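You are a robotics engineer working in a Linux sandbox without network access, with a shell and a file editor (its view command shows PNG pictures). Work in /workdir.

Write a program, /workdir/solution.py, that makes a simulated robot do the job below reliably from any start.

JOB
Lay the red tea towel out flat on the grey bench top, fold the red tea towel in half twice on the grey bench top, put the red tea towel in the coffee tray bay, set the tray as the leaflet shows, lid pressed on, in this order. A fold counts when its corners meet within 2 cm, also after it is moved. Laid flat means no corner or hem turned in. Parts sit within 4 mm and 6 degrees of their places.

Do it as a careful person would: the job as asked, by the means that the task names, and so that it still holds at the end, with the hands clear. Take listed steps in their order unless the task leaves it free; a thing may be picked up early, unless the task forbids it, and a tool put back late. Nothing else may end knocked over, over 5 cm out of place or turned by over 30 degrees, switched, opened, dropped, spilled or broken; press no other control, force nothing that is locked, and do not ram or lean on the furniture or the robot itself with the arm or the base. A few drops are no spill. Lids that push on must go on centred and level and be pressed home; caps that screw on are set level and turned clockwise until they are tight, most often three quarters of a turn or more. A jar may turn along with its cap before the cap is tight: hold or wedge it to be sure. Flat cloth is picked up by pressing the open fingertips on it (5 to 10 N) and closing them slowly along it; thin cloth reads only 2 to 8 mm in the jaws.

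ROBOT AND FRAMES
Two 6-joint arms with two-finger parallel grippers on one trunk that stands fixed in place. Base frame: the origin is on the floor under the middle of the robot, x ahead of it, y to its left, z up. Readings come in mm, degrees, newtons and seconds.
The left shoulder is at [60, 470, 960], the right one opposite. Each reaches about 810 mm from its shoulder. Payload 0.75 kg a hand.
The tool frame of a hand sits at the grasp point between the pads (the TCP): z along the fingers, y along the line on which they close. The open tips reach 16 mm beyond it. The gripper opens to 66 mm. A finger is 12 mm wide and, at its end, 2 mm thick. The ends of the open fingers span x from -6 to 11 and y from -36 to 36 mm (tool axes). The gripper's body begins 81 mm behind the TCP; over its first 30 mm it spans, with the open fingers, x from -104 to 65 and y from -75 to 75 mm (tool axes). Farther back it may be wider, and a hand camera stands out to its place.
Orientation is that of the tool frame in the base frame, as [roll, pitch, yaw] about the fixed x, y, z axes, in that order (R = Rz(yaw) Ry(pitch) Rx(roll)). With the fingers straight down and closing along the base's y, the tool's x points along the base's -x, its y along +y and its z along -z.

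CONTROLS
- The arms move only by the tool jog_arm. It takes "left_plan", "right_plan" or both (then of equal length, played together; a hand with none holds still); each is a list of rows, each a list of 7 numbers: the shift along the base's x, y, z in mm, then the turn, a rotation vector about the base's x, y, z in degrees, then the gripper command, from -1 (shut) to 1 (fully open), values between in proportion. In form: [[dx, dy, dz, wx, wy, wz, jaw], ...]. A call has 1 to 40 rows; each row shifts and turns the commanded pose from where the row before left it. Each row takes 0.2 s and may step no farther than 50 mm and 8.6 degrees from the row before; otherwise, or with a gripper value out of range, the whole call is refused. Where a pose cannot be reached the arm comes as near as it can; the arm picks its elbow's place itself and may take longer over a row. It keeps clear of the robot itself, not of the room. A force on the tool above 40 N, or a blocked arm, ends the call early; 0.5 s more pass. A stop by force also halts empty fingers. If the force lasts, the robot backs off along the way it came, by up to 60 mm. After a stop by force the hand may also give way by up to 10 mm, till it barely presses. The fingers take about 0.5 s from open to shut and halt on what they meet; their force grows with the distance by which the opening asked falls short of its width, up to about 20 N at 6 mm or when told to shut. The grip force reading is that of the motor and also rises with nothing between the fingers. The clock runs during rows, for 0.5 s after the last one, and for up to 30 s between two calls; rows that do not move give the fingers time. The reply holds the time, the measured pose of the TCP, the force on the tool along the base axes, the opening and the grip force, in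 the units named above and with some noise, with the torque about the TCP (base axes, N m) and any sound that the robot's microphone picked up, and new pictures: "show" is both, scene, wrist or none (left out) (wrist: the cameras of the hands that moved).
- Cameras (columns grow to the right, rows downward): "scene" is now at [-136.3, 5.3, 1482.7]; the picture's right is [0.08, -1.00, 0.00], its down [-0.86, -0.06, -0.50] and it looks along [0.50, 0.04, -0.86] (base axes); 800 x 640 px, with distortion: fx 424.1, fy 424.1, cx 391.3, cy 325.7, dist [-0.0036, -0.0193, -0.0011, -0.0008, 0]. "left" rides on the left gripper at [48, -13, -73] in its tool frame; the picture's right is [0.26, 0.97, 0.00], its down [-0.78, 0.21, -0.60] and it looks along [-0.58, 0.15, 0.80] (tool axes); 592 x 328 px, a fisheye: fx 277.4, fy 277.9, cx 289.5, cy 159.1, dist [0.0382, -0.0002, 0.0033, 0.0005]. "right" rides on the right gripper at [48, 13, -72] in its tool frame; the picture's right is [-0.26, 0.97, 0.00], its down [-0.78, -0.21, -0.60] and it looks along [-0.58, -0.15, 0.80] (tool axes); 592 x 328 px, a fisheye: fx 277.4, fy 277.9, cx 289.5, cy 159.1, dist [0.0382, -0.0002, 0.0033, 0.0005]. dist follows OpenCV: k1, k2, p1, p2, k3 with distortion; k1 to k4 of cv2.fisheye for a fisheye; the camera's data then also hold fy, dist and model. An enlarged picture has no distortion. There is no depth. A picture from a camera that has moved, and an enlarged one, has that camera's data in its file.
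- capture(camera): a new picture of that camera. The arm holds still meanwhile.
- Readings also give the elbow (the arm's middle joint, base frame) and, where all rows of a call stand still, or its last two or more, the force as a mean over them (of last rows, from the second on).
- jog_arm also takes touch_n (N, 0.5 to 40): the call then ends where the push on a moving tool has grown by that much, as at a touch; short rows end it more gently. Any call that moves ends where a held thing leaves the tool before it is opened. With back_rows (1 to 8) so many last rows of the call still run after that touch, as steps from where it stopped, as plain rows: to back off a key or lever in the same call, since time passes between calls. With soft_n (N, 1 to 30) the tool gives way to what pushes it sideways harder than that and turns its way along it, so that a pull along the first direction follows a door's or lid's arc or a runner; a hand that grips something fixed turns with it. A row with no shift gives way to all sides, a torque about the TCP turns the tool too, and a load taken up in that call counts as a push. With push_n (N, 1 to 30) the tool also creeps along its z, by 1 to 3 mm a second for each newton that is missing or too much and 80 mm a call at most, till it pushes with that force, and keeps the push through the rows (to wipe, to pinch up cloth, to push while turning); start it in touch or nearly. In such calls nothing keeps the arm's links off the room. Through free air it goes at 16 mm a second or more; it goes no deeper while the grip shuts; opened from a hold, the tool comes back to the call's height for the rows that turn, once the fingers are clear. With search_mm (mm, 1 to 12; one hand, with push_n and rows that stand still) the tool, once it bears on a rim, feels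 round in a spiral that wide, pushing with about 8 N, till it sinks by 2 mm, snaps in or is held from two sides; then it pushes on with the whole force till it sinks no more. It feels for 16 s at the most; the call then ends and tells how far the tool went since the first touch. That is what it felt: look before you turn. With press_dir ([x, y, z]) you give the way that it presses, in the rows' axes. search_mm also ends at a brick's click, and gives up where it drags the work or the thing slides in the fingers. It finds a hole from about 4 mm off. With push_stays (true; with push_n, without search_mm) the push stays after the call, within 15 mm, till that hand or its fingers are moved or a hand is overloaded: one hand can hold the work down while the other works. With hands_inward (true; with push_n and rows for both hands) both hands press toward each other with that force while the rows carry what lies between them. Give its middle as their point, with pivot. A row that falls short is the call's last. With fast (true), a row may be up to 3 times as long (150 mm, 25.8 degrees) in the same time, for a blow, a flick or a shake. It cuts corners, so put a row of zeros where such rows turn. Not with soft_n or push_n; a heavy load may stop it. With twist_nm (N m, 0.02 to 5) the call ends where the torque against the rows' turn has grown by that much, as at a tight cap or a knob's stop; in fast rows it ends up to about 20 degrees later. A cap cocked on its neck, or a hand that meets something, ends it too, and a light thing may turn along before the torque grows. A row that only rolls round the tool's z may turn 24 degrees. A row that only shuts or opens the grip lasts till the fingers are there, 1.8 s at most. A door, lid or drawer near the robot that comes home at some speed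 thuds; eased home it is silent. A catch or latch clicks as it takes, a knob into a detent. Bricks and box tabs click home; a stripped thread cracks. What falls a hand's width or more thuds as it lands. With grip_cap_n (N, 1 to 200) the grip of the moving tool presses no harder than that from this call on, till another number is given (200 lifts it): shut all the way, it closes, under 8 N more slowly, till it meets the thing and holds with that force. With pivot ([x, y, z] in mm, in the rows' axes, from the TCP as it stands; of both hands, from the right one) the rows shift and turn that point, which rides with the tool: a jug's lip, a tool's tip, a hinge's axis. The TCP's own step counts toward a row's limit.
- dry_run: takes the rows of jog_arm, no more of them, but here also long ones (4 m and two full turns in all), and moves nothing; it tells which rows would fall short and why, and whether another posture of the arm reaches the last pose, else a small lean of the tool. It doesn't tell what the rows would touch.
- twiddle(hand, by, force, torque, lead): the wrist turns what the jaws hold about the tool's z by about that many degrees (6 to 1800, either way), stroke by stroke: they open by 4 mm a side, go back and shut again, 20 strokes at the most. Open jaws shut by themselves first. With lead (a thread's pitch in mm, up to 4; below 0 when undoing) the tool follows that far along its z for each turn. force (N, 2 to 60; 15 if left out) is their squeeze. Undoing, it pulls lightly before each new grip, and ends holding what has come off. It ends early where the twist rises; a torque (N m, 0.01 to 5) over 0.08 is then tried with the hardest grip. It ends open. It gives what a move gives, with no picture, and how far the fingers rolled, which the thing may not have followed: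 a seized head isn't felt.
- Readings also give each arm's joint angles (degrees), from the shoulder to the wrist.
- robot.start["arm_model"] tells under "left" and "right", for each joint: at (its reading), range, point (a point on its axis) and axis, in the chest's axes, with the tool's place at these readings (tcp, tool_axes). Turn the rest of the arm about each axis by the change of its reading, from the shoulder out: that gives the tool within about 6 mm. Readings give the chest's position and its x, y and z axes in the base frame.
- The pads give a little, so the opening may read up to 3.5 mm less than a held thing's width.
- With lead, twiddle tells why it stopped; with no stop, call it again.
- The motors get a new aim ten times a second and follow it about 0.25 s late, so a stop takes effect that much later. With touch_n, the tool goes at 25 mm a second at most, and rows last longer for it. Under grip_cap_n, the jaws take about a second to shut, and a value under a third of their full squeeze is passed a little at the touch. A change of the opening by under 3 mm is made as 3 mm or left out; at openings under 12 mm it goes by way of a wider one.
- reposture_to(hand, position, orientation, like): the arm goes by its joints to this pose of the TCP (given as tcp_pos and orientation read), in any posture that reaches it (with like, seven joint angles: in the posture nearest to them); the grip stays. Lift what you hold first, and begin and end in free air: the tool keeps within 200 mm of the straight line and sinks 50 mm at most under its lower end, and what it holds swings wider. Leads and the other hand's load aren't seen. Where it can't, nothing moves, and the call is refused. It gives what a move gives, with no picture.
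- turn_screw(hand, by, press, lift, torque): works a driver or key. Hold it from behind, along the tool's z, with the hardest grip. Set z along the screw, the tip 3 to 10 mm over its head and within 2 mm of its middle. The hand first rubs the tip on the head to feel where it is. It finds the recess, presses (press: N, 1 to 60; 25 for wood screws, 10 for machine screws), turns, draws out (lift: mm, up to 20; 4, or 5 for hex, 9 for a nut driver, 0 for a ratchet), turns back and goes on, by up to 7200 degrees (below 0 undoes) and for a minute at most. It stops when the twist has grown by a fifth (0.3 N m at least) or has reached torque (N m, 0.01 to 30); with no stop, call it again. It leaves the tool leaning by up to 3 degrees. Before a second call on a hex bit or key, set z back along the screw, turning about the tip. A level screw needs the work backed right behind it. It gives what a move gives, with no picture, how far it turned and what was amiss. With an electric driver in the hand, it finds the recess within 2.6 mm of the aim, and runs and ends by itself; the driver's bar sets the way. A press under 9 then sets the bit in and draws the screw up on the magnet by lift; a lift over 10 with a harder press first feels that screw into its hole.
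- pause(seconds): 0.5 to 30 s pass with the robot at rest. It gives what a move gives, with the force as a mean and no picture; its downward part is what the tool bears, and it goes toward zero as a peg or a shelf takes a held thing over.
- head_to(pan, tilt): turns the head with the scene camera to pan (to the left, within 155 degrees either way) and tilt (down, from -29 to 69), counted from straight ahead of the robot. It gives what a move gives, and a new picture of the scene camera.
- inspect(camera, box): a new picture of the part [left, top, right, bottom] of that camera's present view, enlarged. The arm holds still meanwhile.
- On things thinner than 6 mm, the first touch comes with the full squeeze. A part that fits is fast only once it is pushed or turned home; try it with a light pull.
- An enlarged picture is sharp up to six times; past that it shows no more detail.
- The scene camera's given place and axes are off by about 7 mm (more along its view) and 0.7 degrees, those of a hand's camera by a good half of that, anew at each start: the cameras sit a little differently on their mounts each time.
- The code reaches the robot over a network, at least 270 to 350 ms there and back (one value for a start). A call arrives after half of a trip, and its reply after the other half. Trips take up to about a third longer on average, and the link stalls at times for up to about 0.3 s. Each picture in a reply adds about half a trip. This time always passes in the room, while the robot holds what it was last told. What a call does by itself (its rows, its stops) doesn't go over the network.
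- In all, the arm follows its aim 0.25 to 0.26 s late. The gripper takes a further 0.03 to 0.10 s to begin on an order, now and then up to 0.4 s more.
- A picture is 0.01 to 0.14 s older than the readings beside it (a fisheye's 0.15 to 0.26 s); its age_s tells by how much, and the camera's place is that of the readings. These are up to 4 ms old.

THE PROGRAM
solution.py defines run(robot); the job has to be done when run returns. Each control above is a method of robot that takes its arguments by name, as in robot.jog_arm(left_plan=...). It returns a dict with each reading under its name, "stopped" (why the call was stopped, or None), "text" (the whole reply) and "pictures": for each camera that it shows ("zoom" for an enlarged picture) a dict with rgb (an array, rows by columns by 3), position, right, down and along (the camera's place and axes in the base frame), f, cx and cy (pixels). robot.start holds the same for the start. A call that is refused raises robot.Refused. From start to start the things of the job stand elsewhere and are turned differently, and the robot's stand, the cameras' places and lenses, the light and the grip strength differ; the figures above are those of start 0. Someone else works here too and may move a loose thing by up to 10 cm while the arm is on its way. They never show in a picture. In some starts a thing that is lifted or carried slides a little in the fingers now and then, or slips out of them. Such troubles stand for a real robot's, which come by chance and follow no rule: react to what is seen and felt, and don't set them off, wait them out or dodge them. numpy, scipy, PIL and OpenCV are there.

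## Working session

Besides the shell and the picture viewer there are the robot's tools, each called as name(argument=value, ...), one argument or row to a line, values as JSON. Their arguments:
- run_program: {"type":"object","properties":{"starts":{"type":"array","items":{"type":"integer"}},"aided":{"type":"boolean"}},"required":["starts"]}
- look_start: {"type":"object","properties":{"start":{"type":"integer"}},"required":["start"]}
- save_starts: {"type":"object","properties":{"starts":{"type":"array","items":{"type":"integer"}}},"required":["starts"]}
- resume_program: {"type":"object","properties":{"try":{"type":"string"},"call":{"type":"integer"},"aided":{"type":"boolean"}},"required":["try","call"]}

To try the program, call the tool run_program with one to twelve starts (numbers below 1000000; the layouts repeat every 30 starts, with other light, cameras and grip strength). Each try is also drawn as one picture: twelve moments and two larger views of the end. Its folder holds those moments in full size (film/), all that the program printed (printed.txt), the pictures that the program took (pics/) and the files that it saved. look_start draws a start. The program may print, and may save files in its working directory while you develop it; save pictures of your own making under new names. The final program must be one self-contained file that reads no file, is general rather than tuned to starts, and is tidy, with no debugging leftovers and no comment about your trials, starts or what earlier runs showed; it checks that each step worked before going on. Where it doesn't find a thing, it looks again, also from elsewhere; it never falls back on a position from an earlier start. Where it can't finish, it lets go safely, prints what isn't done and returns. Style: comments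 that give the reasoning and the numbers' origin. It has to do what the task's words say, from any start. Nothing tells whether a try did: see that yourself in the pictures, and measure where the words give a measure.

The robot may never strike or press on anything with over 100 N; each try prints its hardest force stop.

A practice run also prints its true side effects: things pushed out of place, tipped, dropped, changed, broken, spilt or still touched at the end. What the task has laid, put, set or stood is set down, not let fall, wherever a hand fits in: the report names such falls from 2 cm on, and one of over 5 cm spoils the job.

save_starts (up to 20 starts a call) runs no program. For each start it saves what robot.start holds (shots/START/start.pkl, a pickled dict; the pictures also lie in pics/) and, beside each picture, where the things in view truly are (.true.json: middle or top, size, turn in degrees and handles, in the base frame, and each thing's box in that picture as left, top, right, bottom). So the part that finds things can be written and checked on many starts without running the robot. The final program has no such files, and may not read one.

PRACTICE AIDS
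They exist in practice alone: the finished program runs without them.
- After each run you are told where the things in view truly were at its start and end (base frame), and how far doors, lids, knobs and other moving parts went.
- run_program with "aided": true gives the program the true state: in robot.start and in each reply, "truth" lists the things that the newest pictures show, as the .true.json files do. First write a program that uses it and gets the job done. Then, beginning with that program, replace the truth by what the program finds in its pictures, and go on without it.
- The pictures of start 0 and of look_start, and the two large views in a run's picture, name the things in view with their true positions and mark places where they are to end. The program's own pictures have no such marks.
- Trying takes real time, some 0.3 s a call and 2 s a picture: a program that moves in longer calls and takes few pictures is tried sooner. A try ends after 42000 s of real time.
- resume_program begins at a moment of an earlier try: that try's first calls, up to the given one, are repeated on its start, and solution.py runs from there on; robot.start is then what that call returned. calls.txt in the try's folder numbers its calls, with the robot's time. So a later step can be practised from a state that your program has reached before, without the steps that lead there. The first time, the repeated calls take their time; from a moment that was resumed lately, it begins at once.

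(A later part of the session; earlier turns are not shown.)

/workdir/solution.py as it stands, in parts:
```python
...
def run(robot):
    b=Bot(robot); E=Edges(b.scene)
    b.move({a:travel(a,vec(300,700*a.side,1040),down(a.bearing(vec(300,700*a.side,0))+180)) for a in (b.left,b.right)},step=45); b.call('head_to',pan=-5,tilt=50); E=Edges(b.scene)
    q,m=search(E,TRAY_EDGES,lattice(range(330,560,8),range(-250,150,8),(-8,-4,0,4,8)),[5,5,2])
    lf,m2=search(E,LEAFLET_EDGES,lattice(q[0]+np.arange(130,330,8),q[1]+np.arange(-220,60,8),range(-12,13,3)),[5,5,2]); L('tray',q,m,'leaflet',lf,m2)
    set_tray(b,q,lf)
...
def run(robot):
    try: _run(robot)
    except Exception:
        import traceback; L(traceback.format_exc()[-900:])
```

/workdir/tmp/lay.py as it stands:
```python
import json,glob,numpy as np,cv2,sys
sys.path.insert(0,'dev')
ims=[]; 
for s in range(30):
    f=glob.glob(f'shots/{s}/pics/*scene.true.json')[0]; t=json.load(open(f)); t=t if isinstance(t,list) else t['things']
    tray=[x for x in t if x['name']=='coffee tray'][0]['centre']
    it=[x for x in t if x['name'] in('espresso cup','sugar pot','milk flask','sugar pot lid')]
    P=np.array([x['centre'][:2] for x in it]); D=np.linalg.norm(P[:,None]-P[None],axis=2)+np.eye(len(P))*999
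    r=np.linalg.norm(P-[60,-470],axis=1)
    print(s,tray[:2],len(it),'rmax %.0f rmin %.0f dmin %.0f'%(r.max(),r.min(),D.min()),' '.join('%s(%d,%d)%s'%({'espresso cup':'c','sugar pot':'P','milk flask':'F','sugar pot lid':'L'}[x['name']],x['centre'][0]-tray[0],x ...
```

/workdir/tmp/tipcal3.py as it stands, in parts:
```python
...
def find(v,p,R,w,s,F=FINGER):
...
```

```bash
cd /workdir && cat dev/fit.py dev/things.py
```

```text
# ---------------------------------------------------------------------------
# Fitting outlines of known shapes to pictures
# ---------------------------------------------------------------------------

RANDOM = np.random.default_rng(0)


class Edges:
    """The thin colour edges of a picture, sorted into eight directions."""

    def __init__(self, view):
        self.view = view
        image = cv2.GaussianBlur(np.log(view.rgb.astype(np.float32) + 25), (0, 0), 1.1)
        gx, gy = (cv2.Sobel(image, cv2.CV_32F, dx, 1 - dx) / 8 for dx in (1, 0))
        even, odd = (gx * gx - gy * gy).sum(2), 2 * (gx * gy).sum(2)
        strength, normal = (even * even + odd * odd) ** 0.25, np.arctan2(odd, even) / 2
        v, u = np.indices(strength.shape, np.float32)
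        beside = [cv2.remap(strength, u + s * np.cos(normal), v + s * np.sin(normal), cv2.INTER_LINEAR) for s in (1, -1)]
        grain = 2 * np.percentile(strength, 40) + 0.002
        weight = (strength >= np.maximum(*beside)) * np.clip((strength - grain) / (strength + 0.015), 0, 1)
        self.layers = [weight * np.clip(1.7 - abs((normal * 8 / np.pi - k) % 8 - 4), 0, 1) for k in range(8)]
        self.blurred = {}

    def support(self, chains, blur, hidden=False):
        """For each set of curves, how well its points lie on edges that run their way, 0 to 1."""
        if blur not in self.blurred:
            self.blurred[blur] = np.vstack([np.minimum(cv2.GaussianBlur(layer.astype(np.float32), (0, 0), blur) * 2.5 * blur, 1)
                                            for layer in self.layers])
        rows, columns = self.view.rgb.shape[:2]
        uv = self.view.pixel(chains).astype(np.float32)
        way = np.gradient(uv, axis=-2)
        layer = np.round(np.arctan2(way[..., 1], way[..., 0]) * 8 / np.pi) % 8
        inside = (uv > 2).all(-1) & (uv < (columns - 3, rows - 3)).all(-1) & np.logical_not(hidden)
        u, v = (a.reshape(len(a), -1) for a in (uv[..., 0], uv[..., 1] + rows * layer))
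        found = cv2.remap(self.blurred[blur], u, v, cv2.INTER_LINEAR)
        return np.where(inside.reshape(found.shape), found, 0.15).mean(1)


def refine(score, guess, spread, blur=4):
    """The parameters that score best near a guess, and their score.

    Each round draws new ones along the steps that paid in the last, on ever less blurred edges."""
    guess, spread = np.asarray(guess, float), np.asarray(spread, float)
    mean, scatter = np.zeros(len(guess)), np.eye(len(guess))
    rounds = [b for b in (8, 4, 2, 2, 1, 1) if b <= blur for _ in range(len(guess))]
    for i, blur in enumerate(rounds):
        draws = RANDOM.multivariate_normal(mean, scatter, 120 if i else 1000)
        merit = score(guess + draws * spread, blur) - 0.003 * (draws * draws).sum(1)
        steps = draws[np.argsort(-merit)[:15]] - mean
        mean, scatter = mean + steps.mean(0), 0.8 * steps.T @ steps / len(steps) + 0.25 * scatter
    found = guess + mean * spread
    return found, float(score(found[None], 1)[0])


def axis_of(tilt):
    """The direction that leans from the upright by the given degrees toward x and y."""
    angle = np.radians(np.linalg.norm(tilt, axis=-1, keepdims=True)) + 1e-9
    return np.concatenate([np.radians(tilt) * np.sin(angle) / angle, np.cos(angle)], -1)


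def tilt_of(axis):
    return unit(axis[:2]) * np.degrees(np.arccos(np.clip(axis[2], -1, 1)))


class Shape:
    """A turned thing, described by (radius, depth below its top) in mm.

    From the side, `circles` show whole, `skirts` by their near half and `sides`, stretches of the profile,
    where the line of sight grazes them. From close above, the circles and the `deep` ones are all that shows."""

    def __init__(self, height, circles, skirts, sides, deep=()):
        self.height, self.circles, self.skirts, self.sides, self.deep = height, circles, skirts, sides, list(deep)
        self.radius = max(r for r, _ in circles + self.deep)

    def outline(self, poses, eye):
        """Its curves as seen from `eye`, for poses (top x, y, z, tilt toward x, y)."""
        top, axis = poses[:, :3], axis_of(poses[:, 3:])
        above = ((eye - top) * axis).sum(1, keepdims=True)
        facing = eye - top - above * axis
        aside = np.linalg.norm(facing, axis=1, keepdims=True) + 1e-6
        facing = facing / aside
        t = np.linspace(0.05, 0.95, 10)
        if eye[2] < 1200:
            curves = [(r, depth, 2 * np.pi * (t + k) / 3) for r, depth in self.circles + self.deep for k in range(3)]
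        else:
            curves = [(r, depth, np.pi * (t + k)) for r, depth in self.circles for k in range(2)]
            curves += [(r, depth, (2 * t - 1) * np.arccos(np.minimum(r / aside, 0.9))) for r, depth in self.skirts]
            for (r0, d0), (r1, d1) in self.sides:
                r, depth = r0 + t * (r1 - r0), d0 + t * (d1 - d0)
                grazing = np.arccos(np.clip((r - (r1 - r0) / (d1 - d0) * (above + depth)) / aside, -1, 1))
                curves += [(r, depth, grazing), (r, depth, -grazing)]
        local = np.stack([np.stack(np.broadcast_arrays(r * np.cos(a), r * np.sin(a), 0 * aside - depth), -1)
                          for r, depth, a in curves], 1)
        return top[:, None, None] + local @ np.stack([facing, np.cross(axis, facing), axis], 1)[:, None]

    def score(self, edges):
        eye, (outer, _), (inner, _) = edges.view.position, *self.circles

        def merit(poses, blur):
            """Deeper curves get no credit where they pass behind the rim, whose strong edges would draw them."""
            curves, top, axis = self.outline(poses, eye), poses[:, None, None, :3], axis_of(poses[:, None, None, 3:])
            depth, above = ((top - curves) * axis).sum(-1), ((eye - top) * axis).sum(-1)
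            crossing = np.linalg.norm(eye + (curves - eye) * (above / (above + depth))[..., None] - top, axis=-1)
            return edges.support(curves, blur, (depth > 5) & (inner - 1.2 < crossing) & (crossing < outer + 1.2))
        return merit


# Profiles measured in enlarged pictures.
CUP = Shape(58, [(26.9, 0.5), (23.9, 0.4)], [(23.7, 57.5)], [((26.9, 1), (23.6, 55))], [(20.7, 54)])
POT = Shape(62, [(25.3, 0.4), (22.5, 0.4)], [(23.9, 61)], [((25.3, 1), (24.3, 59))], [(21.3, 58)])
FLASK = Shape(75, [(18.6, 0.5), (15.7, 0.3)], [(23.1, 73.8)], [((16.6, 16), (24.3, 39)), ((24.3, 39), (23.6, 72))],
              [(20.5, 71), (24.3, 39)])
LID = Shape(29, [(8.8, 0.3), (26, 16)], [(26.3, 21.2), (9.1, 15), (23.3, 27.8)], [((9.1, 2), (9.1, 15))])


def line(a, b, pieces=1):
    """A straight edge as curves of ten points each."""
    return np.linspace(a, b, 10 * pieces + 2)[1:-1].reshape(pieces, 10, -1)


def box(x0, y0, x1, y1, z, pieces=2):
    corners = vec((x0, y0, z), (x1, y0, z), (x1, y1, z), (x0, y1, z))
    return np.concatenate([line(a, b, pieces) for a, b in zip(corners, np.roll(corners, 1, 0))])


def circle(centre, radius):
    a = np.radians(np.arange(0, 360, 18)).reshape(2, 10)
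    return centre + radius * np.stack([np.cos(a), np.sin(a), 0 * a], -1)


def placed(points, poses):
    """Points of a thing that stands on the bench, for poses (x, y, heading)."""
    poses = np.asarray(poses, float)
    x, y, a = (poses[..., k].reshape(poses.shape[:-1] + (1,) * (np.ndim(points) - 1)) for k in range(3))
    c, s, (px, py, pz) = np.cos(np.radians(a)), np.sin(np.radians(a)), np.moveaxis(np.asarray(points, float), -1, 0)
    return np.stack([x + c * px - s * py, y + s * px + c * py, pz + 0 * x], -1)


def peaks(score, poses, apart, count, blur):
    """The best of many poses, no two of them nearer than `apart`."""
    merit = np.concatenate([score(part, blur) for part in np.array_split(poses, len(poses) // 3000 + 1)])
    found = []
    while len(found) < count and merit.max() > 0:
        found.append(poses[np.argmax(merit)])
        merit[np.hypot(*(poses - found[-1])[:, :2].T) < apart] = 0
    return found


def lattice(*ranges):
    return np.stack(np.meshgrid(*ranges), -1).reshape(-1, len(ranges)).astype(float)
# ---------------------------------------------------------------------------
# Finding the tray, the leaflet and the crockery
# ---------------------------------------------------------------------------

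BENCH = 740.0
PLATFORM = 200, 835     # the front edge and the top of what the robot stands on
# The tray in its own axes (x across it, y toward the bay), measured in enlarged pictures.
TRAY_HALF, TRAY_FLOOR, TRAY_RIM, RING_TOP = vec(128, 185), 745.5, 770.0, 756.0
RINGS = vec(*[(x, y, TRAY_FLOOR) for x in (77.4, 0, -77.4) for y in (-56, -134)])
BAY = vec(0, 84, TRAY_FLOOR)
TRAY_WALLS = np.concatenate([box(-128, -185, 128, 185, TRAY_RIM, 3), box(-123, -180, 123, 180, TRAY_RIM, 3),
                             *[line((-120, y, 766), (120, y, 766), 2) for y in (-12, -18)]])
TRAY_FOOT = np.concatenate([box(-123, -180, 123, 180, TRAY_FLOOR, 3),
                            *[line((-120, y, TRAY_FLOOR), (120, y, TRAY_FLOOR), 2) for y in (-12, -18)]])
RING_EDGES = np.array([np.concatenate([circle(at_height(ring, RING_TOP), r) for r in (25.3, 30.6)]) for ring in RINGS])
TRAY_EDGES = np.concatenate([TRAY_WALLS, *RING_EDGES])
# The leaflet is 420 by 300 mm and leans back by 29 degrees. Its plan of the tray is drawn at 0.245 of life size.
LEAFLET_SLOPE = axis_of(vec(28.8, 0))
SHAPES = {"blue cup": CUP, "white cup": CUP, "sugar pot": POT, "milk flask": FLASK, "lid": LID}
FOR_RINGS = ["sugar pot", "milk flask", "blue cup", "blue cup", "white cup", "white cup"]


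def standing(edges, curves):
    return lambda poses, blur: edges.support(placed(curves, poses), blur)


def search(edges, curves, poses, spread):
    """The best pose of a standing thing, and its score."""
    starts = peaks(standing(edges, curves[::2]), poses, 20, 4, 4)
    return max((refine(standing(edges, curves), start, spread) for start in starts), key=lambda r: r[1])


def on_leaflet(points):
    return BENCH * UP + points[..., :1] * LEAFLET_SLOPE + points[..., 1:2] * vec(0, 1, 0)


def on_plan(points):
    return on_leaflet(vec(66, -151.5, 0) + 0.245 * points)


LEAFLET_EDGES = np.concatenate([on_leaflet(box(0, -209, 301, 209, 0, 4)), on_leaflet(box(7, -200, 271, 200, 0, 2)),
                                on_plan(box(-128, -185, 128, 185, 0, 2))])


def colours(view, points):
    """The picture's colours at some points, as fractions of the grey of bench and paper."""
    image = cv2.GaussianBlur(view.rgb.astype(np.float32), (0, 0), 2) + 1
    pixels = image[::4, ::4].reshape(-1, 3)
    paleness = pixels.min(1)
    grey = np.median(pixels[paleness > np.percentile(paleness, 75)], 0)
    u, v = np.moveaxis(np.clip(view.pixel(points), 0, vec(*image.shape[1::-1]) - 1).astype(int), -1, 0)
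    return image[v, u] / grey


def looks_like(kind, view, tops):
    """Whether the colour just inside a vessel's mouth, or on the lid's knob, suits a kind of thing."""
    aside = {CUP: 18, POT: 18, FLASK: 9, LID: 4}[SHAPES[kind]] * unit(np.cross(UP, np.reshape(tops, (-1, 3)).mean(0) - view.position))
    seen = colours(view, np.stack([tops + aside, tops - aside]))
    r, g, b = np.moveaxis(seen.min(0) if kind == "milk flask" else seen.mean(0), -1, 0)
    if np.ndim(r)==0: _col.append(vec(r,g,b))
    plain = (b < 1.5 * r) & (r < 1.35 * b)
    return {"blue cup": b >= 1.5 * r, "white cup": plain & (g > 0.42), "sugar pot": plain & (g <= 0.42),
            "milk flask": (b < 0.5 * g) & (r < 1.45 * g), "lid": (r > 1.25 * b) & (b > 0.45 * g)}[kind]
_col=[]

def read_leaflet(view, leaflet):
    """What the plan shows in each ring. Taking the best match for all six at once allows for one being hidden."""
    plan = np.concatenate([on_plan(box(-128, -185, 128, 185, 0, 2)), *[on_plan(circle(ring, 23)) for ring in RINGS]])
    pose = refine(standing(Edges(view), plan), leaflet, [3, 3, 0.3])[0]
    seen = np.log(colours(view, placed(on_plan(RINGS), pose)))
    printed = {"sugar pot": (0.57, 0.43, 0.29), "milk flask": (0.59, 0.48, 0.24),
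               "blue cup": (0.22, 0.27, 0.42), "white cup": (0.72, 0.7, 0.65)}
    cost = np.array([[min(np.linalg.norm(c - np.log(printed[kind])), 0.8) for c in seen] for kind in FOR_RINGS])
    kinds, rings = linear_sum_assignment(cost)
    L('   plan cost',cost[kinds,rings]*10)
    return [FOR_RINGS[k] for k in np.argsort(rings)], int((cost[kinds, rings] > 0.45).sum())


class Item:
    """A piece of crockery: the middle of its top and the direction of its axis."""

    def __init__(self, kind, pose, score=0.0):
        self.kind, self.shape, self.pose, self.score = kind, SHAPES[kind], np.asarray(pose, float), score
        self.top, self.axis = self.pose[:3], axis_of(self.pose[3:])
        self.foot = self.top - self.shape.height * self.axis
        self.tilt = float(np.linalg.norm(self.pose[3:]))

    def fitted(self, edges, spread, tries=2):
        return Item(self.kind, *max((refine(self.shape.score(edges), self.pose, spread) for _ in range(tries)),
                                    key=lambda r: r[1]))

    def moved(self, top, axis):
        return Item(self.kind, [*top, *tilt_of(axis)], self.score)


def survey(view, middle, half, kinds):
    """The pieces of crockery that stand or lean within a rectangle on the bench."""
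    edges = Edges(view)
    spots = lattice(*[np.arange(m - h, m + h, 4) for m, h in zip(middle, half)])
    tilts = [vec(0, 0)] + [18 * toward(a)[:2] for a in range(0, 360, 45)]
    found = []
    for kind in kinds:
        shape = SHAPES[kind]
        tops = np.column_stack([spots, np.full(len(spots), TRAY_FLOOR + shape.height)])
        tops = tops[looks_like(kind, view, tops)]
        if len(tops):
            poses = np.vstack([np.column_stack([tops, np.tile(tilt, (len(tops), 1))]) for tilt in tilts])
            found += [Item(kind, pose).fitted(edges, [3, 3, 3, 6, 6], 1) for pose in peaks(shape.score(edges), poses, 12, 6, 2)]
    items = []
    for item in sorted(found, key=lambda item: -item.score):
        taken = [other for other in items if other.kind == item.kind]
        if (item.score > 0.28 and item.tilt < 30 and len(taken) < max(1, FOR_RINGS.count(item.kind))
                and all(dist(item.top, other.top) > 25 for other in items) and looks_like(item.kind, view, item.top)):
            items.append(item); item.col=_col[-1]
    return items
```

```bash
cd /workdir && for r in 026 027 028 057 059 061 065 066; do echo "######## $r"; d=$(ls -d runs/${r}_* | head -1); python3 - $d/solution.py <<'PY'
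import sys,re
s=open(sys.argv[1]).read()
i=s.find('\ndef run(robot)')
j=s.find('_run=run')
# print helper defs after dbg part too
print(s[i:j])
PY
done
```

```text
######## 026

def run(robot):
    b=Bot(robot); l,r=b.left,b.right
    T=np.array(thing(b,'coffee tray')['centre'])
    b.call('head_to',pan=10,tilt=45)
    r.move(*r.arc(*wait_pose(r)),width=66)
    c=np.array(towel(b)['centre'])
    for k in range(4):
        if pinch(l,c+[0,20*k,0],down(l.bearing(c)+180+45*k)):
            l.go(at_height(c,1000),step=25); st(l,'lifted')
            if l.width>HELD: break
    l.move(*l.arc(vec(350,280,1350),l.radial(vec(350,280,1350),10)),step=30); l.move(*l.arc(*hold_pose(l)),step=25); st(l,'hold'); pt(b)
    for k in range(4):
        if catch(b,r,l): break
    high, low = vec(360, 110, 1300), vec(360, -110, 1200)
    b.move({l: l.arc(high, l.radial(high, 15)), r: r.arc(low, r.radial(low, 35, -60))})
    l.grip(66); l.go(l.p-90*toward(l.bearing(high)))
    p=vec(380,-60,1300)
    b.move({l:l.arc(*park_pose(l)),r:r.arc(p,r.radial(p,20))}); st(r,'holding')
    g=vec(T[0],T[1]+181,772); R=down(180)
    l.move(*l.arc(g+80*UP,R),width=40); l.settle(g+25*UP,R); l.go(g,R,step=12); l.grip(0); st(l,'gripped')
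    l.go(g+vec(0,535,2),R,step=20); st(l,'pulled')
    l.grip(40); park(b,l); b.call('capture',camera='scene'); L(thing(b,'coffee tray')); pt(b); L('call',_n[0])

######## 027

def run(robot):
    b=Bot(robot); l,r=b.left,b.right; b.call('capture',camera='scene'); yc=-30
    b.move({l:l.arc(*wait_pose(l)),r:r.arc(*hold_pose(r))},width=None); l.grip(66)
    for k in range(4):
        if catch(b,l,r): break
    L('call',_n[0])
    def pose(a,x,half,z): p=vec(x,yc+half*a.side,z); return p,a.radial(p,65,-120*a.side)
    mid={a:vec(350,yc+130*a.side,1200) for a in (l,r)}
    b.move({a:a.arc(mid[a],a.radial(mid[a],25,-125*a.side)) for a in (l,r)},step=25)
    b.move({a:a.arc(*pose(a,320,160,1100)) for a in (l,r)},step=25)
    b.zoom(vec(320,yc,980),400); L('call',_n[0])
    for half in range(170,250,8):
        b.move({a:[pose(a,320,half,1100)] for a in (l,r)},step=10)
        L(2*half,'span %.0f'%(l.p[1]-r.p[1]),l.force,r.force,l.width,r.width)
        if half in (186,210): b.zoom(vec(320,yc,980),400)
        if r.force[1]-l.force[1]>32: break
    b.zoom(vec(320,yc,980),400); pt(b)

######## 028

def run(robot):
    b=Bot(robot); l,r=b.left,b.right; b.call('capture',camera='scene')
    def pose(a,x,half,z): p=vec(x,yc+half*a.side,z); return p,a.radial(p,65,-120*a.side)
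    b.move({a:[pose(a,x,235,max(z,840 if a is r else 0)) for x,z in ((290,1000),(300,960),(400,870),(520,780),(540,775))] for a in (l,r)},step=20)
    l.grip(40); l.move((l.p+vec(0,30,10),None),(l.p+vec(0,40,130),None)); park(b,l)
    s=look(b,'triangle'); L('call',_n[0])
    near=sorted([c for c in s.corners if c.point[0]<420 and c.angle<125],key=lambda c:-c.point[1])
    c=near[0]; leg=int(np.argmin([e[1] for e in c.legs]))
    spot,n=hem_spot(c,leg); R=upright(l,spot,n); L(spot,n,l.joints(spot,R))
    if not pinch(l,spot,R,s): return
    L('call',_n[0])
    Rl=about_z(wrap(-90-heading(r.p-spot)))@R
    l.go(l.p+vec(0,0,60),R,step=15)
    b.move({l:[tilted(l,vec(330,yc+175,1100),Rl,25)],r:[pose(r,330,175,1100)]},step=25)
    b.zoom(vec(320,yc,980),400); pt(b)
    b.move({l:[tilted(l,vec(290,yc+185,1060),Rl,25)],r:[pose(r,290,185,1060)]},step=25)
    b.zoom(vec(320,yc,980),400); pt(b)
    P=((285,1030),(295,995),(420,885),(550,785),(575,775))
    b.move({l:[tilted(l,vec(x,yc+182,z),Rl,25) for x,z in P],r:[pose(r,x,182,z) for x,z in P]},step=20)
    b.zoom(vec(430,yc,740),400); pt(b)
    b.move({a:[(a.p,None)] for a in (l,r)},width=36); b.call('pause',seconds=0.5)
    b.move({a:[(a.p+vec(0,25*a.side,25),None)] for a in (l,r)},step=12); park(b,l,r)
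    s=look(b,'sheet'); L('call',_n[0])

######## 057

def run(robot):
    b=Bot(robot); l,r=b.left,b.right; b.call('capture',camera='scene')
    for a in (l,r): a.jaw=-1
    l.camera_error=vec(-2.8,1.6,-9.5,0,-.1,-.1); r.camera_error=vec(-1.6,3.7,.1,-.1,-.2,.3)
    H={l:Hem(UP,UP,UP),r:Hem(UP,UP,UP)}; sh={l:vec(0,-6,0),r:vec(0,6,0)}
    if not flip(b,H,sh,393,292,vec(450,-20,740)): return
    b.zoom(vec(400,-20,740),260); s=look(b,'folded'); L('call',_n[0])

######## 059

def run(robot):
    b=Bot(robot); l,r=b.left,b.right; b.call('capture',camera='scene')
    s=look(b,'start'); nl,nr,fl,fr=quad(s)
    a,z=(nl+fl)/2,(nr+fr)/2; u=unit(a-z); th=35; c=vec(350,-15,742); d=dist(a,z)
    slew(b,{l:a-40*u,r:z+40*u},{l:c+(d-40)*toward(th),r:c+40*toward(th)}); park(b,l,r); s=look(b,'turned'); L('call',_n[0])
    k=sorted(s.corners,key=lambda k:k.point@toward(th))[:2]; nl,nr=[q.point for q in sorted(k,key=lambda k:-k.point@toward(th+90))]
    u=toward(heading(nl-nr)-90)
    H={l:Hem(nl,nr-nl,u,24,32),r:Hem(nr,nl-nr,u,22,36)}
    Rs={a:leaning(down(heading(-H[a].leg)),H[a].leg,30) for a in (l,r)}
    sh=pinch2(b,H,Rs); b.zoom(vec(400,0,760),260); pt(b); L('held',sh and list(sh.values())); L('call',_n[0])
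    if sh is None: return
    if not flip(b,H,{l:vec(0,0,0),r:vec(0,0,0)},dist(nl,nr)-4,392,vec(480,0,740),lean=20,h0=heading(nl-nr),lift=225): return
    b.zoom(vec(400,0,740),200); s=look(b,'folded'); L('call',_n[0])

######## 061

def run(robot):
    b=Bot(robot); l,r=b.left,b.right; b.call('capture',camera='scene')
    for a in (l,r): a.jaw=-1
    l.camera_error=vec(-2.8,1.6,-9.5,0,-.1,-.1); r.camera_error=vec(-2.8,2.4,1.5,-.1,-.2,.3)
    H={l:Hem(UP,UP,UP,24),r:Hem(UP,UP,UP,22)}; sh={l:vec(0,-5,0),r:vec(9,-5,0)}
    if not flip2(b,H,sh,147,400,vec(280,-10,740),0,28,22,5): return
    s=look(b,'folded'); L('call',_n[0])

######## 065

def run(robot):
    b=Bot(robot); l,r=b.left,b.right; b.call('head_to',pan=25,tilt=50); tray=vec(392,430,755)
    drag(b,l,vec(392,-8,740),vec(-15,105,0)); v=b.zoom(vec(380,90,740),240); pt(b,'dragged'); L('call',_n[0]); end,h=find_end(v,vec(475,115,740),10,150); u=toward(h); e=toward(h+90)
    H={l:Hem(end+75*e,-e,-u,78,48)}
    sh=pinch2(b,H,thick=3,bias=0.7); b.zoom(vec(420,90,760),240); pt(b); L('call',_n[0])
    if sh is None or l.width<4: return
    R=l.R; m=flat(l.tips); bay=at_height(tray,745)+vec(0,83,0); Q=down(90)
    l.move(*[fit(l,p,R) for p in (m+830*UP-20*u,m+930*UP-90*u,m+985*UP-110*u)],step=15); b.zoom(vec(400,90,860),300); pt(b,'up'); st(l)
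    l.move(*[fit(l,bay+vec(x,0,z),Q) for x,z in ((-140,240),(-140,190))],step=25); b.zoom(bay+80*UP,300); pt(b,'over')
    l.move(*[fit(l,bay+vec(x,0,z),Q) for x,z in ((-60,160),(20,105))],step=10); b.zoom(bay+40*UP,260); pt(b)
    l.move(*[fit(l,bay+vec(x,0,z),Q) for x,z in ((62,50),(74,26))],step=10); b.zoom(bay+40*UP,260); l.look(); pt(b); st(l); L('call',_n[0])
    l.grip(40); b.call('pause',seconds=.5); l.go(l.p+60*UP,step=10); l.go(l.p+vec(-50,150,150)); b.zoom(bay,200); pt(b,'end'); L('call',_n[0])

######## 066

def run(robot):
    b=Bot(robot); l,r=b.left,b.right; b.call('head_to',pan=25,tilt=50); tray=vec(392,430,755); u=toward(23); l.jaw=-1
    R=l.R; m=flat(l.tips); bay=at_height(tray,745)+vec(0,83,0); Q=down(90)
    l.move(*[fit(l,p,R) for p in (m+830*UP-20*u,m+930*UP-90*u,m+985*UP-110*u)],step=15); b.zoom(vec(400,90,860),300); pt(b,'up'); st(l)
    l.move(*[fit(l,bay+vec(x,0,z),Q) for x,z in ((-140,240),(-140,190))],step=25); b.zoom(bay+80*UP,300); pt(b,'over')
    l.move(*[fit(l,bay+vec(x,0,z),Q) for x,z in ((-60,160),(20,105))],step=10); b.zoom(bay+40*UP,260); pt(b)
    l.move(*[fit(l,bay+vec(x,0,z),Q) for x,z in ((62,50),(74,26))],step=10); b.zoom(bay+40*UP,260); l.look(); pt(b); st(l); L('call',_n[0])
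    l.grip(16); b.call('pause',seconds=.5); l.look(); pt(b,'open'); l.go(l.p+vec(25,0,0),step=8); l.go(l.p+60*UP,step=10); l.go(l.p+vec(-50,150,150)); b.zoom(bay,200); pt(b,'end'); L('call',_n[0])
```

```bash
cd /workdir && cat runs/083_start5/log.txt | cut -c1-260 | head -40; echo; cat runs/083_start9/log.txt | cut -c1-200 | head -30; cat runs/083_start9/printed.txt | tail -20; cat z.sh last.sh b.sh bx.sh
```

```text
tray [395.8 -89.6   0.5] 0.5760253667831421 leaflet [ 623.2 -205.4   -1.4] 0.5319696068763733
scene [397.7 -93.2   0.3  -9.7] 0.75
   plan cost [2.  1.6 0.5 1.2 0.7 0.8]
8 sugar pot ===== [397.7 -93.2   0.3] wh0.67 su0.64 wh0.54 bl0.52 li0.51 bl0.51 mi0.43
   seen 0.64 [-0.5  0.3  0.5 -0.4  1.2]
   plan [17.6 20.  38.6 57.7]
   first 0.46 [-7.3 -6.9  1.5 -2.8 -0.1] [-3.8  2.1  1.4 -0.  -0.2  0.3]
   second 0.56 [ 2.  -1.1  2.5  4.6 -1.3]
   at grip [-1.  -0.8  0.8]
19 gripped 38.9 r p [ 430.1 -356.5  801.4] F [0.8 0.5 0.6] w 48.4 33.3
   sight 0.34 [ 3.8  9.6 -0.5] [-0.7 -0.6  0.2]
   sight 0.27 [ 2.7 10.9 -0.9] [-0.5 -0.5  0.4]
   hand 0.57 scene 0.35 [ 0.3 -0.5  0.  -0.1 -0.1] [-1.6 -0.8 -1.6 -1.9  0.1]
      true [-0.4  0.  26.5]  tilt 1 1 ERR [ 0.4 -0.4  1. ]
37   down -0.2 27:0.8 23:1.2 19:1.0 15:1.7 14:0.9 10:1.5 10:1.7 10:0.8 7:0.3 3:0.5 0:0.3 0:0.7
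      true [-1.4  1.   0.5]  tilt 1 2 ERR [ 1.6 -0.3 -0.7]
   seen 0.66 [-0.7  0.5  0.2 -1.2  0.4]
44 lid ===== [397.8 -93.2   0.3] wh0.72 su0.67 wh0.54 bl0.54 bl0.50 li0.49 mi0.43
   seen 0.55 [-0.8 -0.3  0.5 -1.9 -3.1]
   plan [17.6 20.  19.5 57.7]
   first 0.49 [ 1.7 -7.3 -0.1  3.  -0.6] [-4.2  1.5  2.3 -0.  -0.2  0.3]
   second 0.50 [-0.4 -1.4  1.2 -0.9  0.4]
   at grip [-2.3  0.8 -2.3]
56 gripped 104.6 r p [ 464.7 -485.3  775.9] F [-2.8  0.7  2.7] w 17.8 32.6
   sight 0.26 [ 3.3 10.4  0.2] [-0.6 -0.6  0.4]
   sight 0.27 [ 2.6  9.4 -0.2] [-0.8 -0.6  0.4]
   hand 0.44 scene 0.27 [ 0.4  0.4 -0.7  0.9 -0.7] [-2.7 -0.  -1.2 -2.5  1.6]
      true [-4.4 -1.  20.8] [819.0, 851.0] tilt 2 0 ERR [-0.1  0.1  1.1]
71   down 3.0 23:0.6 18:1.6 14:0.1 11:0.6 7:0.1 4:0.5 3:2.2
      true [1.6 2.  2.8] [802.0, 832.0] tilt 2 1 ERR [ 0.4 -0.1  0.2]
   touch 2.0 14:1.5 10:1.0 7:1.2 4:1.0 4:1.2 4:2.3 2:1.2 [-5.  -1.7 13.9]
   press [-0.7 -1.3  1.3] [ 3.1  2.2 35.2]
      true [-1.4  0.   1.8] [801.0, 830.0] tilt 0 0 ERR [ 1.4  0.  -1.8]
   seen 0.48 [-1.6  0.3  1.7 -1.   1. ]
94 milk flask ===== [397.8 -93.2   0.3] wh0.71 wh0.55 bl0.54 bl0.50 mi0.44 li0.41
   seen 0.43 [ 0.7 -1.  -1.5  2.  -1.1]
   plan [17.6 20.  29.  50.3]
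   first 0.36 [-9.6 -4.5  6.1 -4.9 -1. ] [-3.1  2.   1.4 -0.  -0.2  0.3]
   second 0.45 [-0.8 -1.6  1.7  2.4  0.7]
   at grip [ 0.9 -2.2  0.6]

tray [446.1 -96.4   0.1] 0.5943363308906555 leaflet [ 678.9 -199.2   -1.6] 0.4611552357673645
scene [449.2 -95.8  -0.2  10.5] 0.76
   plan cost [2.  1.4 0.8 0.8 1.  0.9]
8 sugar pot ===== [449.2 -95.8  -0.2] wh0.65 wh0.61 su0.58 bl0.57 bl0.56 li0.54 mi0.46
   seen 0.61 [-0.7  0.2  0.5 -0.6  1.4]
   plan [17.6 20.  36.4 54.3]
   first 0.51 [-7.8 -2.3 -3.5  3.5  2.2] [ 2.8  3.2 -6.7 -0.1  0.1  0.1]
   second 0.56 [ 0.3  4.5 -2.4 -0.3 -0.4]
   at grip [-0.1 -0.4 -0.4]
19 gripped 37.9 r p [ 474.4 -341.8  791.2] F [ 0.6 -0.4  2.7] w 48.5 27.8
   STOP 20 stopped in row 8 (right hand): the held thing left the tool; the commanded pose is now the measured 
LOST
[{'name': 'espresso cup', 'centre': [315.0, -348.0, 777.0], 'size': [54.0, 53.0, 58.0], 'yaw': -90.0, 'tilt': 0, 'foot_top_z': [748.0, 806.0]}, {'name': 'espresso cup', 'centre': [399.0, -348.0, 777.0
   seen 0.20 [ 2.  -0.  -0.3 17.4 -2.4]
25 sugar pot ===== [449.3 -95.7  -0.2] wh0.64 wh0.64 bl0.57 bl0.56 li0.53 mi0.49
Traceback (most recent call last):
  File "solution.py", line 1398, in run
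    try: _run(robot)
         ~~~~^^^^^^^
  File "solution.py", line 1395, in run
    set_tray(b,q,lf)
    ~~~~~~~~^^^^^^^^
  File "solution.py", line 1181, in set_tray
    item = max(fresh(one for one in sweep(arm, tray, kind) if all(dist(one.top, set_.top) > 35 for set_ in done)),
                                    ~~~~~^^^^^^^^^^^^^^^^^
  File "solution.py", line 1127, in sweep
    side = arm.bearing(spot) + 20
           ~~~~~~~~~~~^^^^^^
  File "solution.py", line 182, in bearing
    return heading(np.asarray(p) - self.shoulder)
#!/bin/bash
# z.sh n cols width [kind]: log of newest run + montage of its last n zooms
cd /workdir; d=$(./last.sh); cat $d/log.txt | cut -c1-190; python3 tmp/mont.py tmp/m.png ${2:-3} ${3:-520} $(ls $d/pics/*${4-zoom}.png | tail -${1:-6})
#!/bin/bash
ls -d /workdir/runs/* | sort | tail -1
#!/bin/bash
cd /workdir; cat "$@" > solution.py && python3 -m py_compile solution.py && echo built
cd /workdir; ./b.sh dev/core.py dev/fit.py dev/things.py dev/towel.py dev/pinch.py dev/crock.py dev/dbg.py dev/lay.py dev/e_x.py dev/wrap.py
```

```bash
cd /workdir && grep -n "reach" -A1 runs/083_start5/log.txt | cut -c1-260 | head -12; grep -h "reach" runs/083_start{6,7,13}/log.txt | cut -c1-260 | head; ls runs/083_start9 runs/083_start9/pics | head -50; grep -o "{'name': 'sugar pot',[^}]*}" runs/083_start9/log.txt; cat runs/083_start9/calls.txt | sed -n 18,24p | cut -c1-600
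```

```text
95:    247 right hand out of reach, approached as far as the arm can: row 2 (row 2: the arm would meet the robot's body; short by 12.0 mm and 0.0 degre
96:    248 right hand out of reach, approached as far as the arm can: row 1 (row 1: the arm would meet the robot's body; short by 7.0 mm and 0.0 degree
97:    249 right hand out of reach, approached as far as the arm can: row 1 (row 1: the arm would meet the robot's body; short by 8.0 mm and 0.0 degree
98:    250 right hand out of reach, approached as far as the arm can: row 1 (row 1: the arm would meet the robot's body; short by 7.0 mm and 0.0 degree
99-   second 0.70 [ 0.  -0.4 -0.3  0.1  0. ]
100:    252 right hand out of reach, approached as far as the arm can: row 1 (row 1: the arm would meet the robot's body; short by 8.0 mm and 0.0 degree
101:    253 right hand out of reach, approached as far as the arm can: row 1 (row 1: the arm would meet the robot's body; short by 7.0 mm and 0.0 degree
102:    254 right hand out of reach, approached as far as the arm can: row 1 (row 1: the arm would meet the robot's body; short by 6.0 mm and 0.0 degree
103-   at grip [ 4.9  8.6 55.2]
    262 right hand out of reach, approached as far as the arm can: row 3 (row 3: the arm would meet the robot's body; short by 8.0 mm and 0.0 degree
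    263 right hand out of reach, approached as far as the arm can: row 1 (row 1: the arm would meet the robot's body; short by 8.0 mm and 0.0 degree
    264 right hand out of reach, approached as far as the arm can: row 1 (row 1: the arm would meet the robot's body; short by 7.0 mm and 0.0 degree
    265 right hand out of reach, approached as far as the arm can: row 1 (row 1: the arm would meet the robot's body; short by 8.0 mm and 0.0 degree
    267 right hand out of reach, approached as far as the arm can: row 1 (row 1: the arm would meet the robot's body; short by 6.0 mm and 0.0 degree
    268 right hand out of reach, approached as far as the arm can: row 1 (row 1: the arm would meet the robot's body; short by 6.0 mm and 0.0 degree
    269 right hand out of reach, approached as far as the arm can: row 1 (row 1: the arm would meet the robot's body; short by 5.0 mm and 0.0 degree
    177 right hand out of reach, approached as far as the arm can: row 3 (row 3: the arm would meet the robot's body; short by 11.0 mm and 0.0 degre
    178 right hand out of reach, approached as far as the arm can: row 1 (row 1: the arm would meet the robot's body; short by 6.0 mm and 0.0 degree
    179 right hand out of reach, approached as far as the arm can: row 1 (row 1: the arm would meet the robot's body; short by 5.0 mm and 0.0 degree
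runs/083_start9:
calls.txt
dbg001_009.jpg
dbg002_012.jpg
dbg003_014.jpg
dbg004_024.jpg
film
film.png
log.txt
pics
printed.txt
solution.py

runs/083_start9/pics:
000_left.json
000_left.png
000_right.json
000_right.png
000_scene.json
000_scene.png
002_scene.json
002_scene.png
005_scene.json
005_scene.png
006_zoom.json
006_zoom.png
007_zoom.json
007_zoom.png
008_zoom.json
008_zoom.png
009_zoom.json
009_zoom.png
010_zoom.json
010_zoom.png
014_right.json
014_right.png
015_right.json
015_right.png
017_right.json
017_right.png
021_right.json
021_right.png
026_scene.json
026_scene.png
028_zoom.json
028_zoom.png
029_zoom.json
029_zoom.png
031_zoom.json
031_zoom.png
{'name': 'sugar pot', 'centre': [492.0, -308.0, 780.0], 'size': [51.0, 50.0, 62.0], 'yaw': -93.0, 'tilt': 33, 'foot_top_z': [740.0, 821.0]}
18 36.1 s jog_arm
19 37.9 s jog_arm
20 40.8 s jog_arm
21 41.1 s capture
22 45.7 s jog_arm
23 46.0 s inspect
24 47.4 s inspect
```

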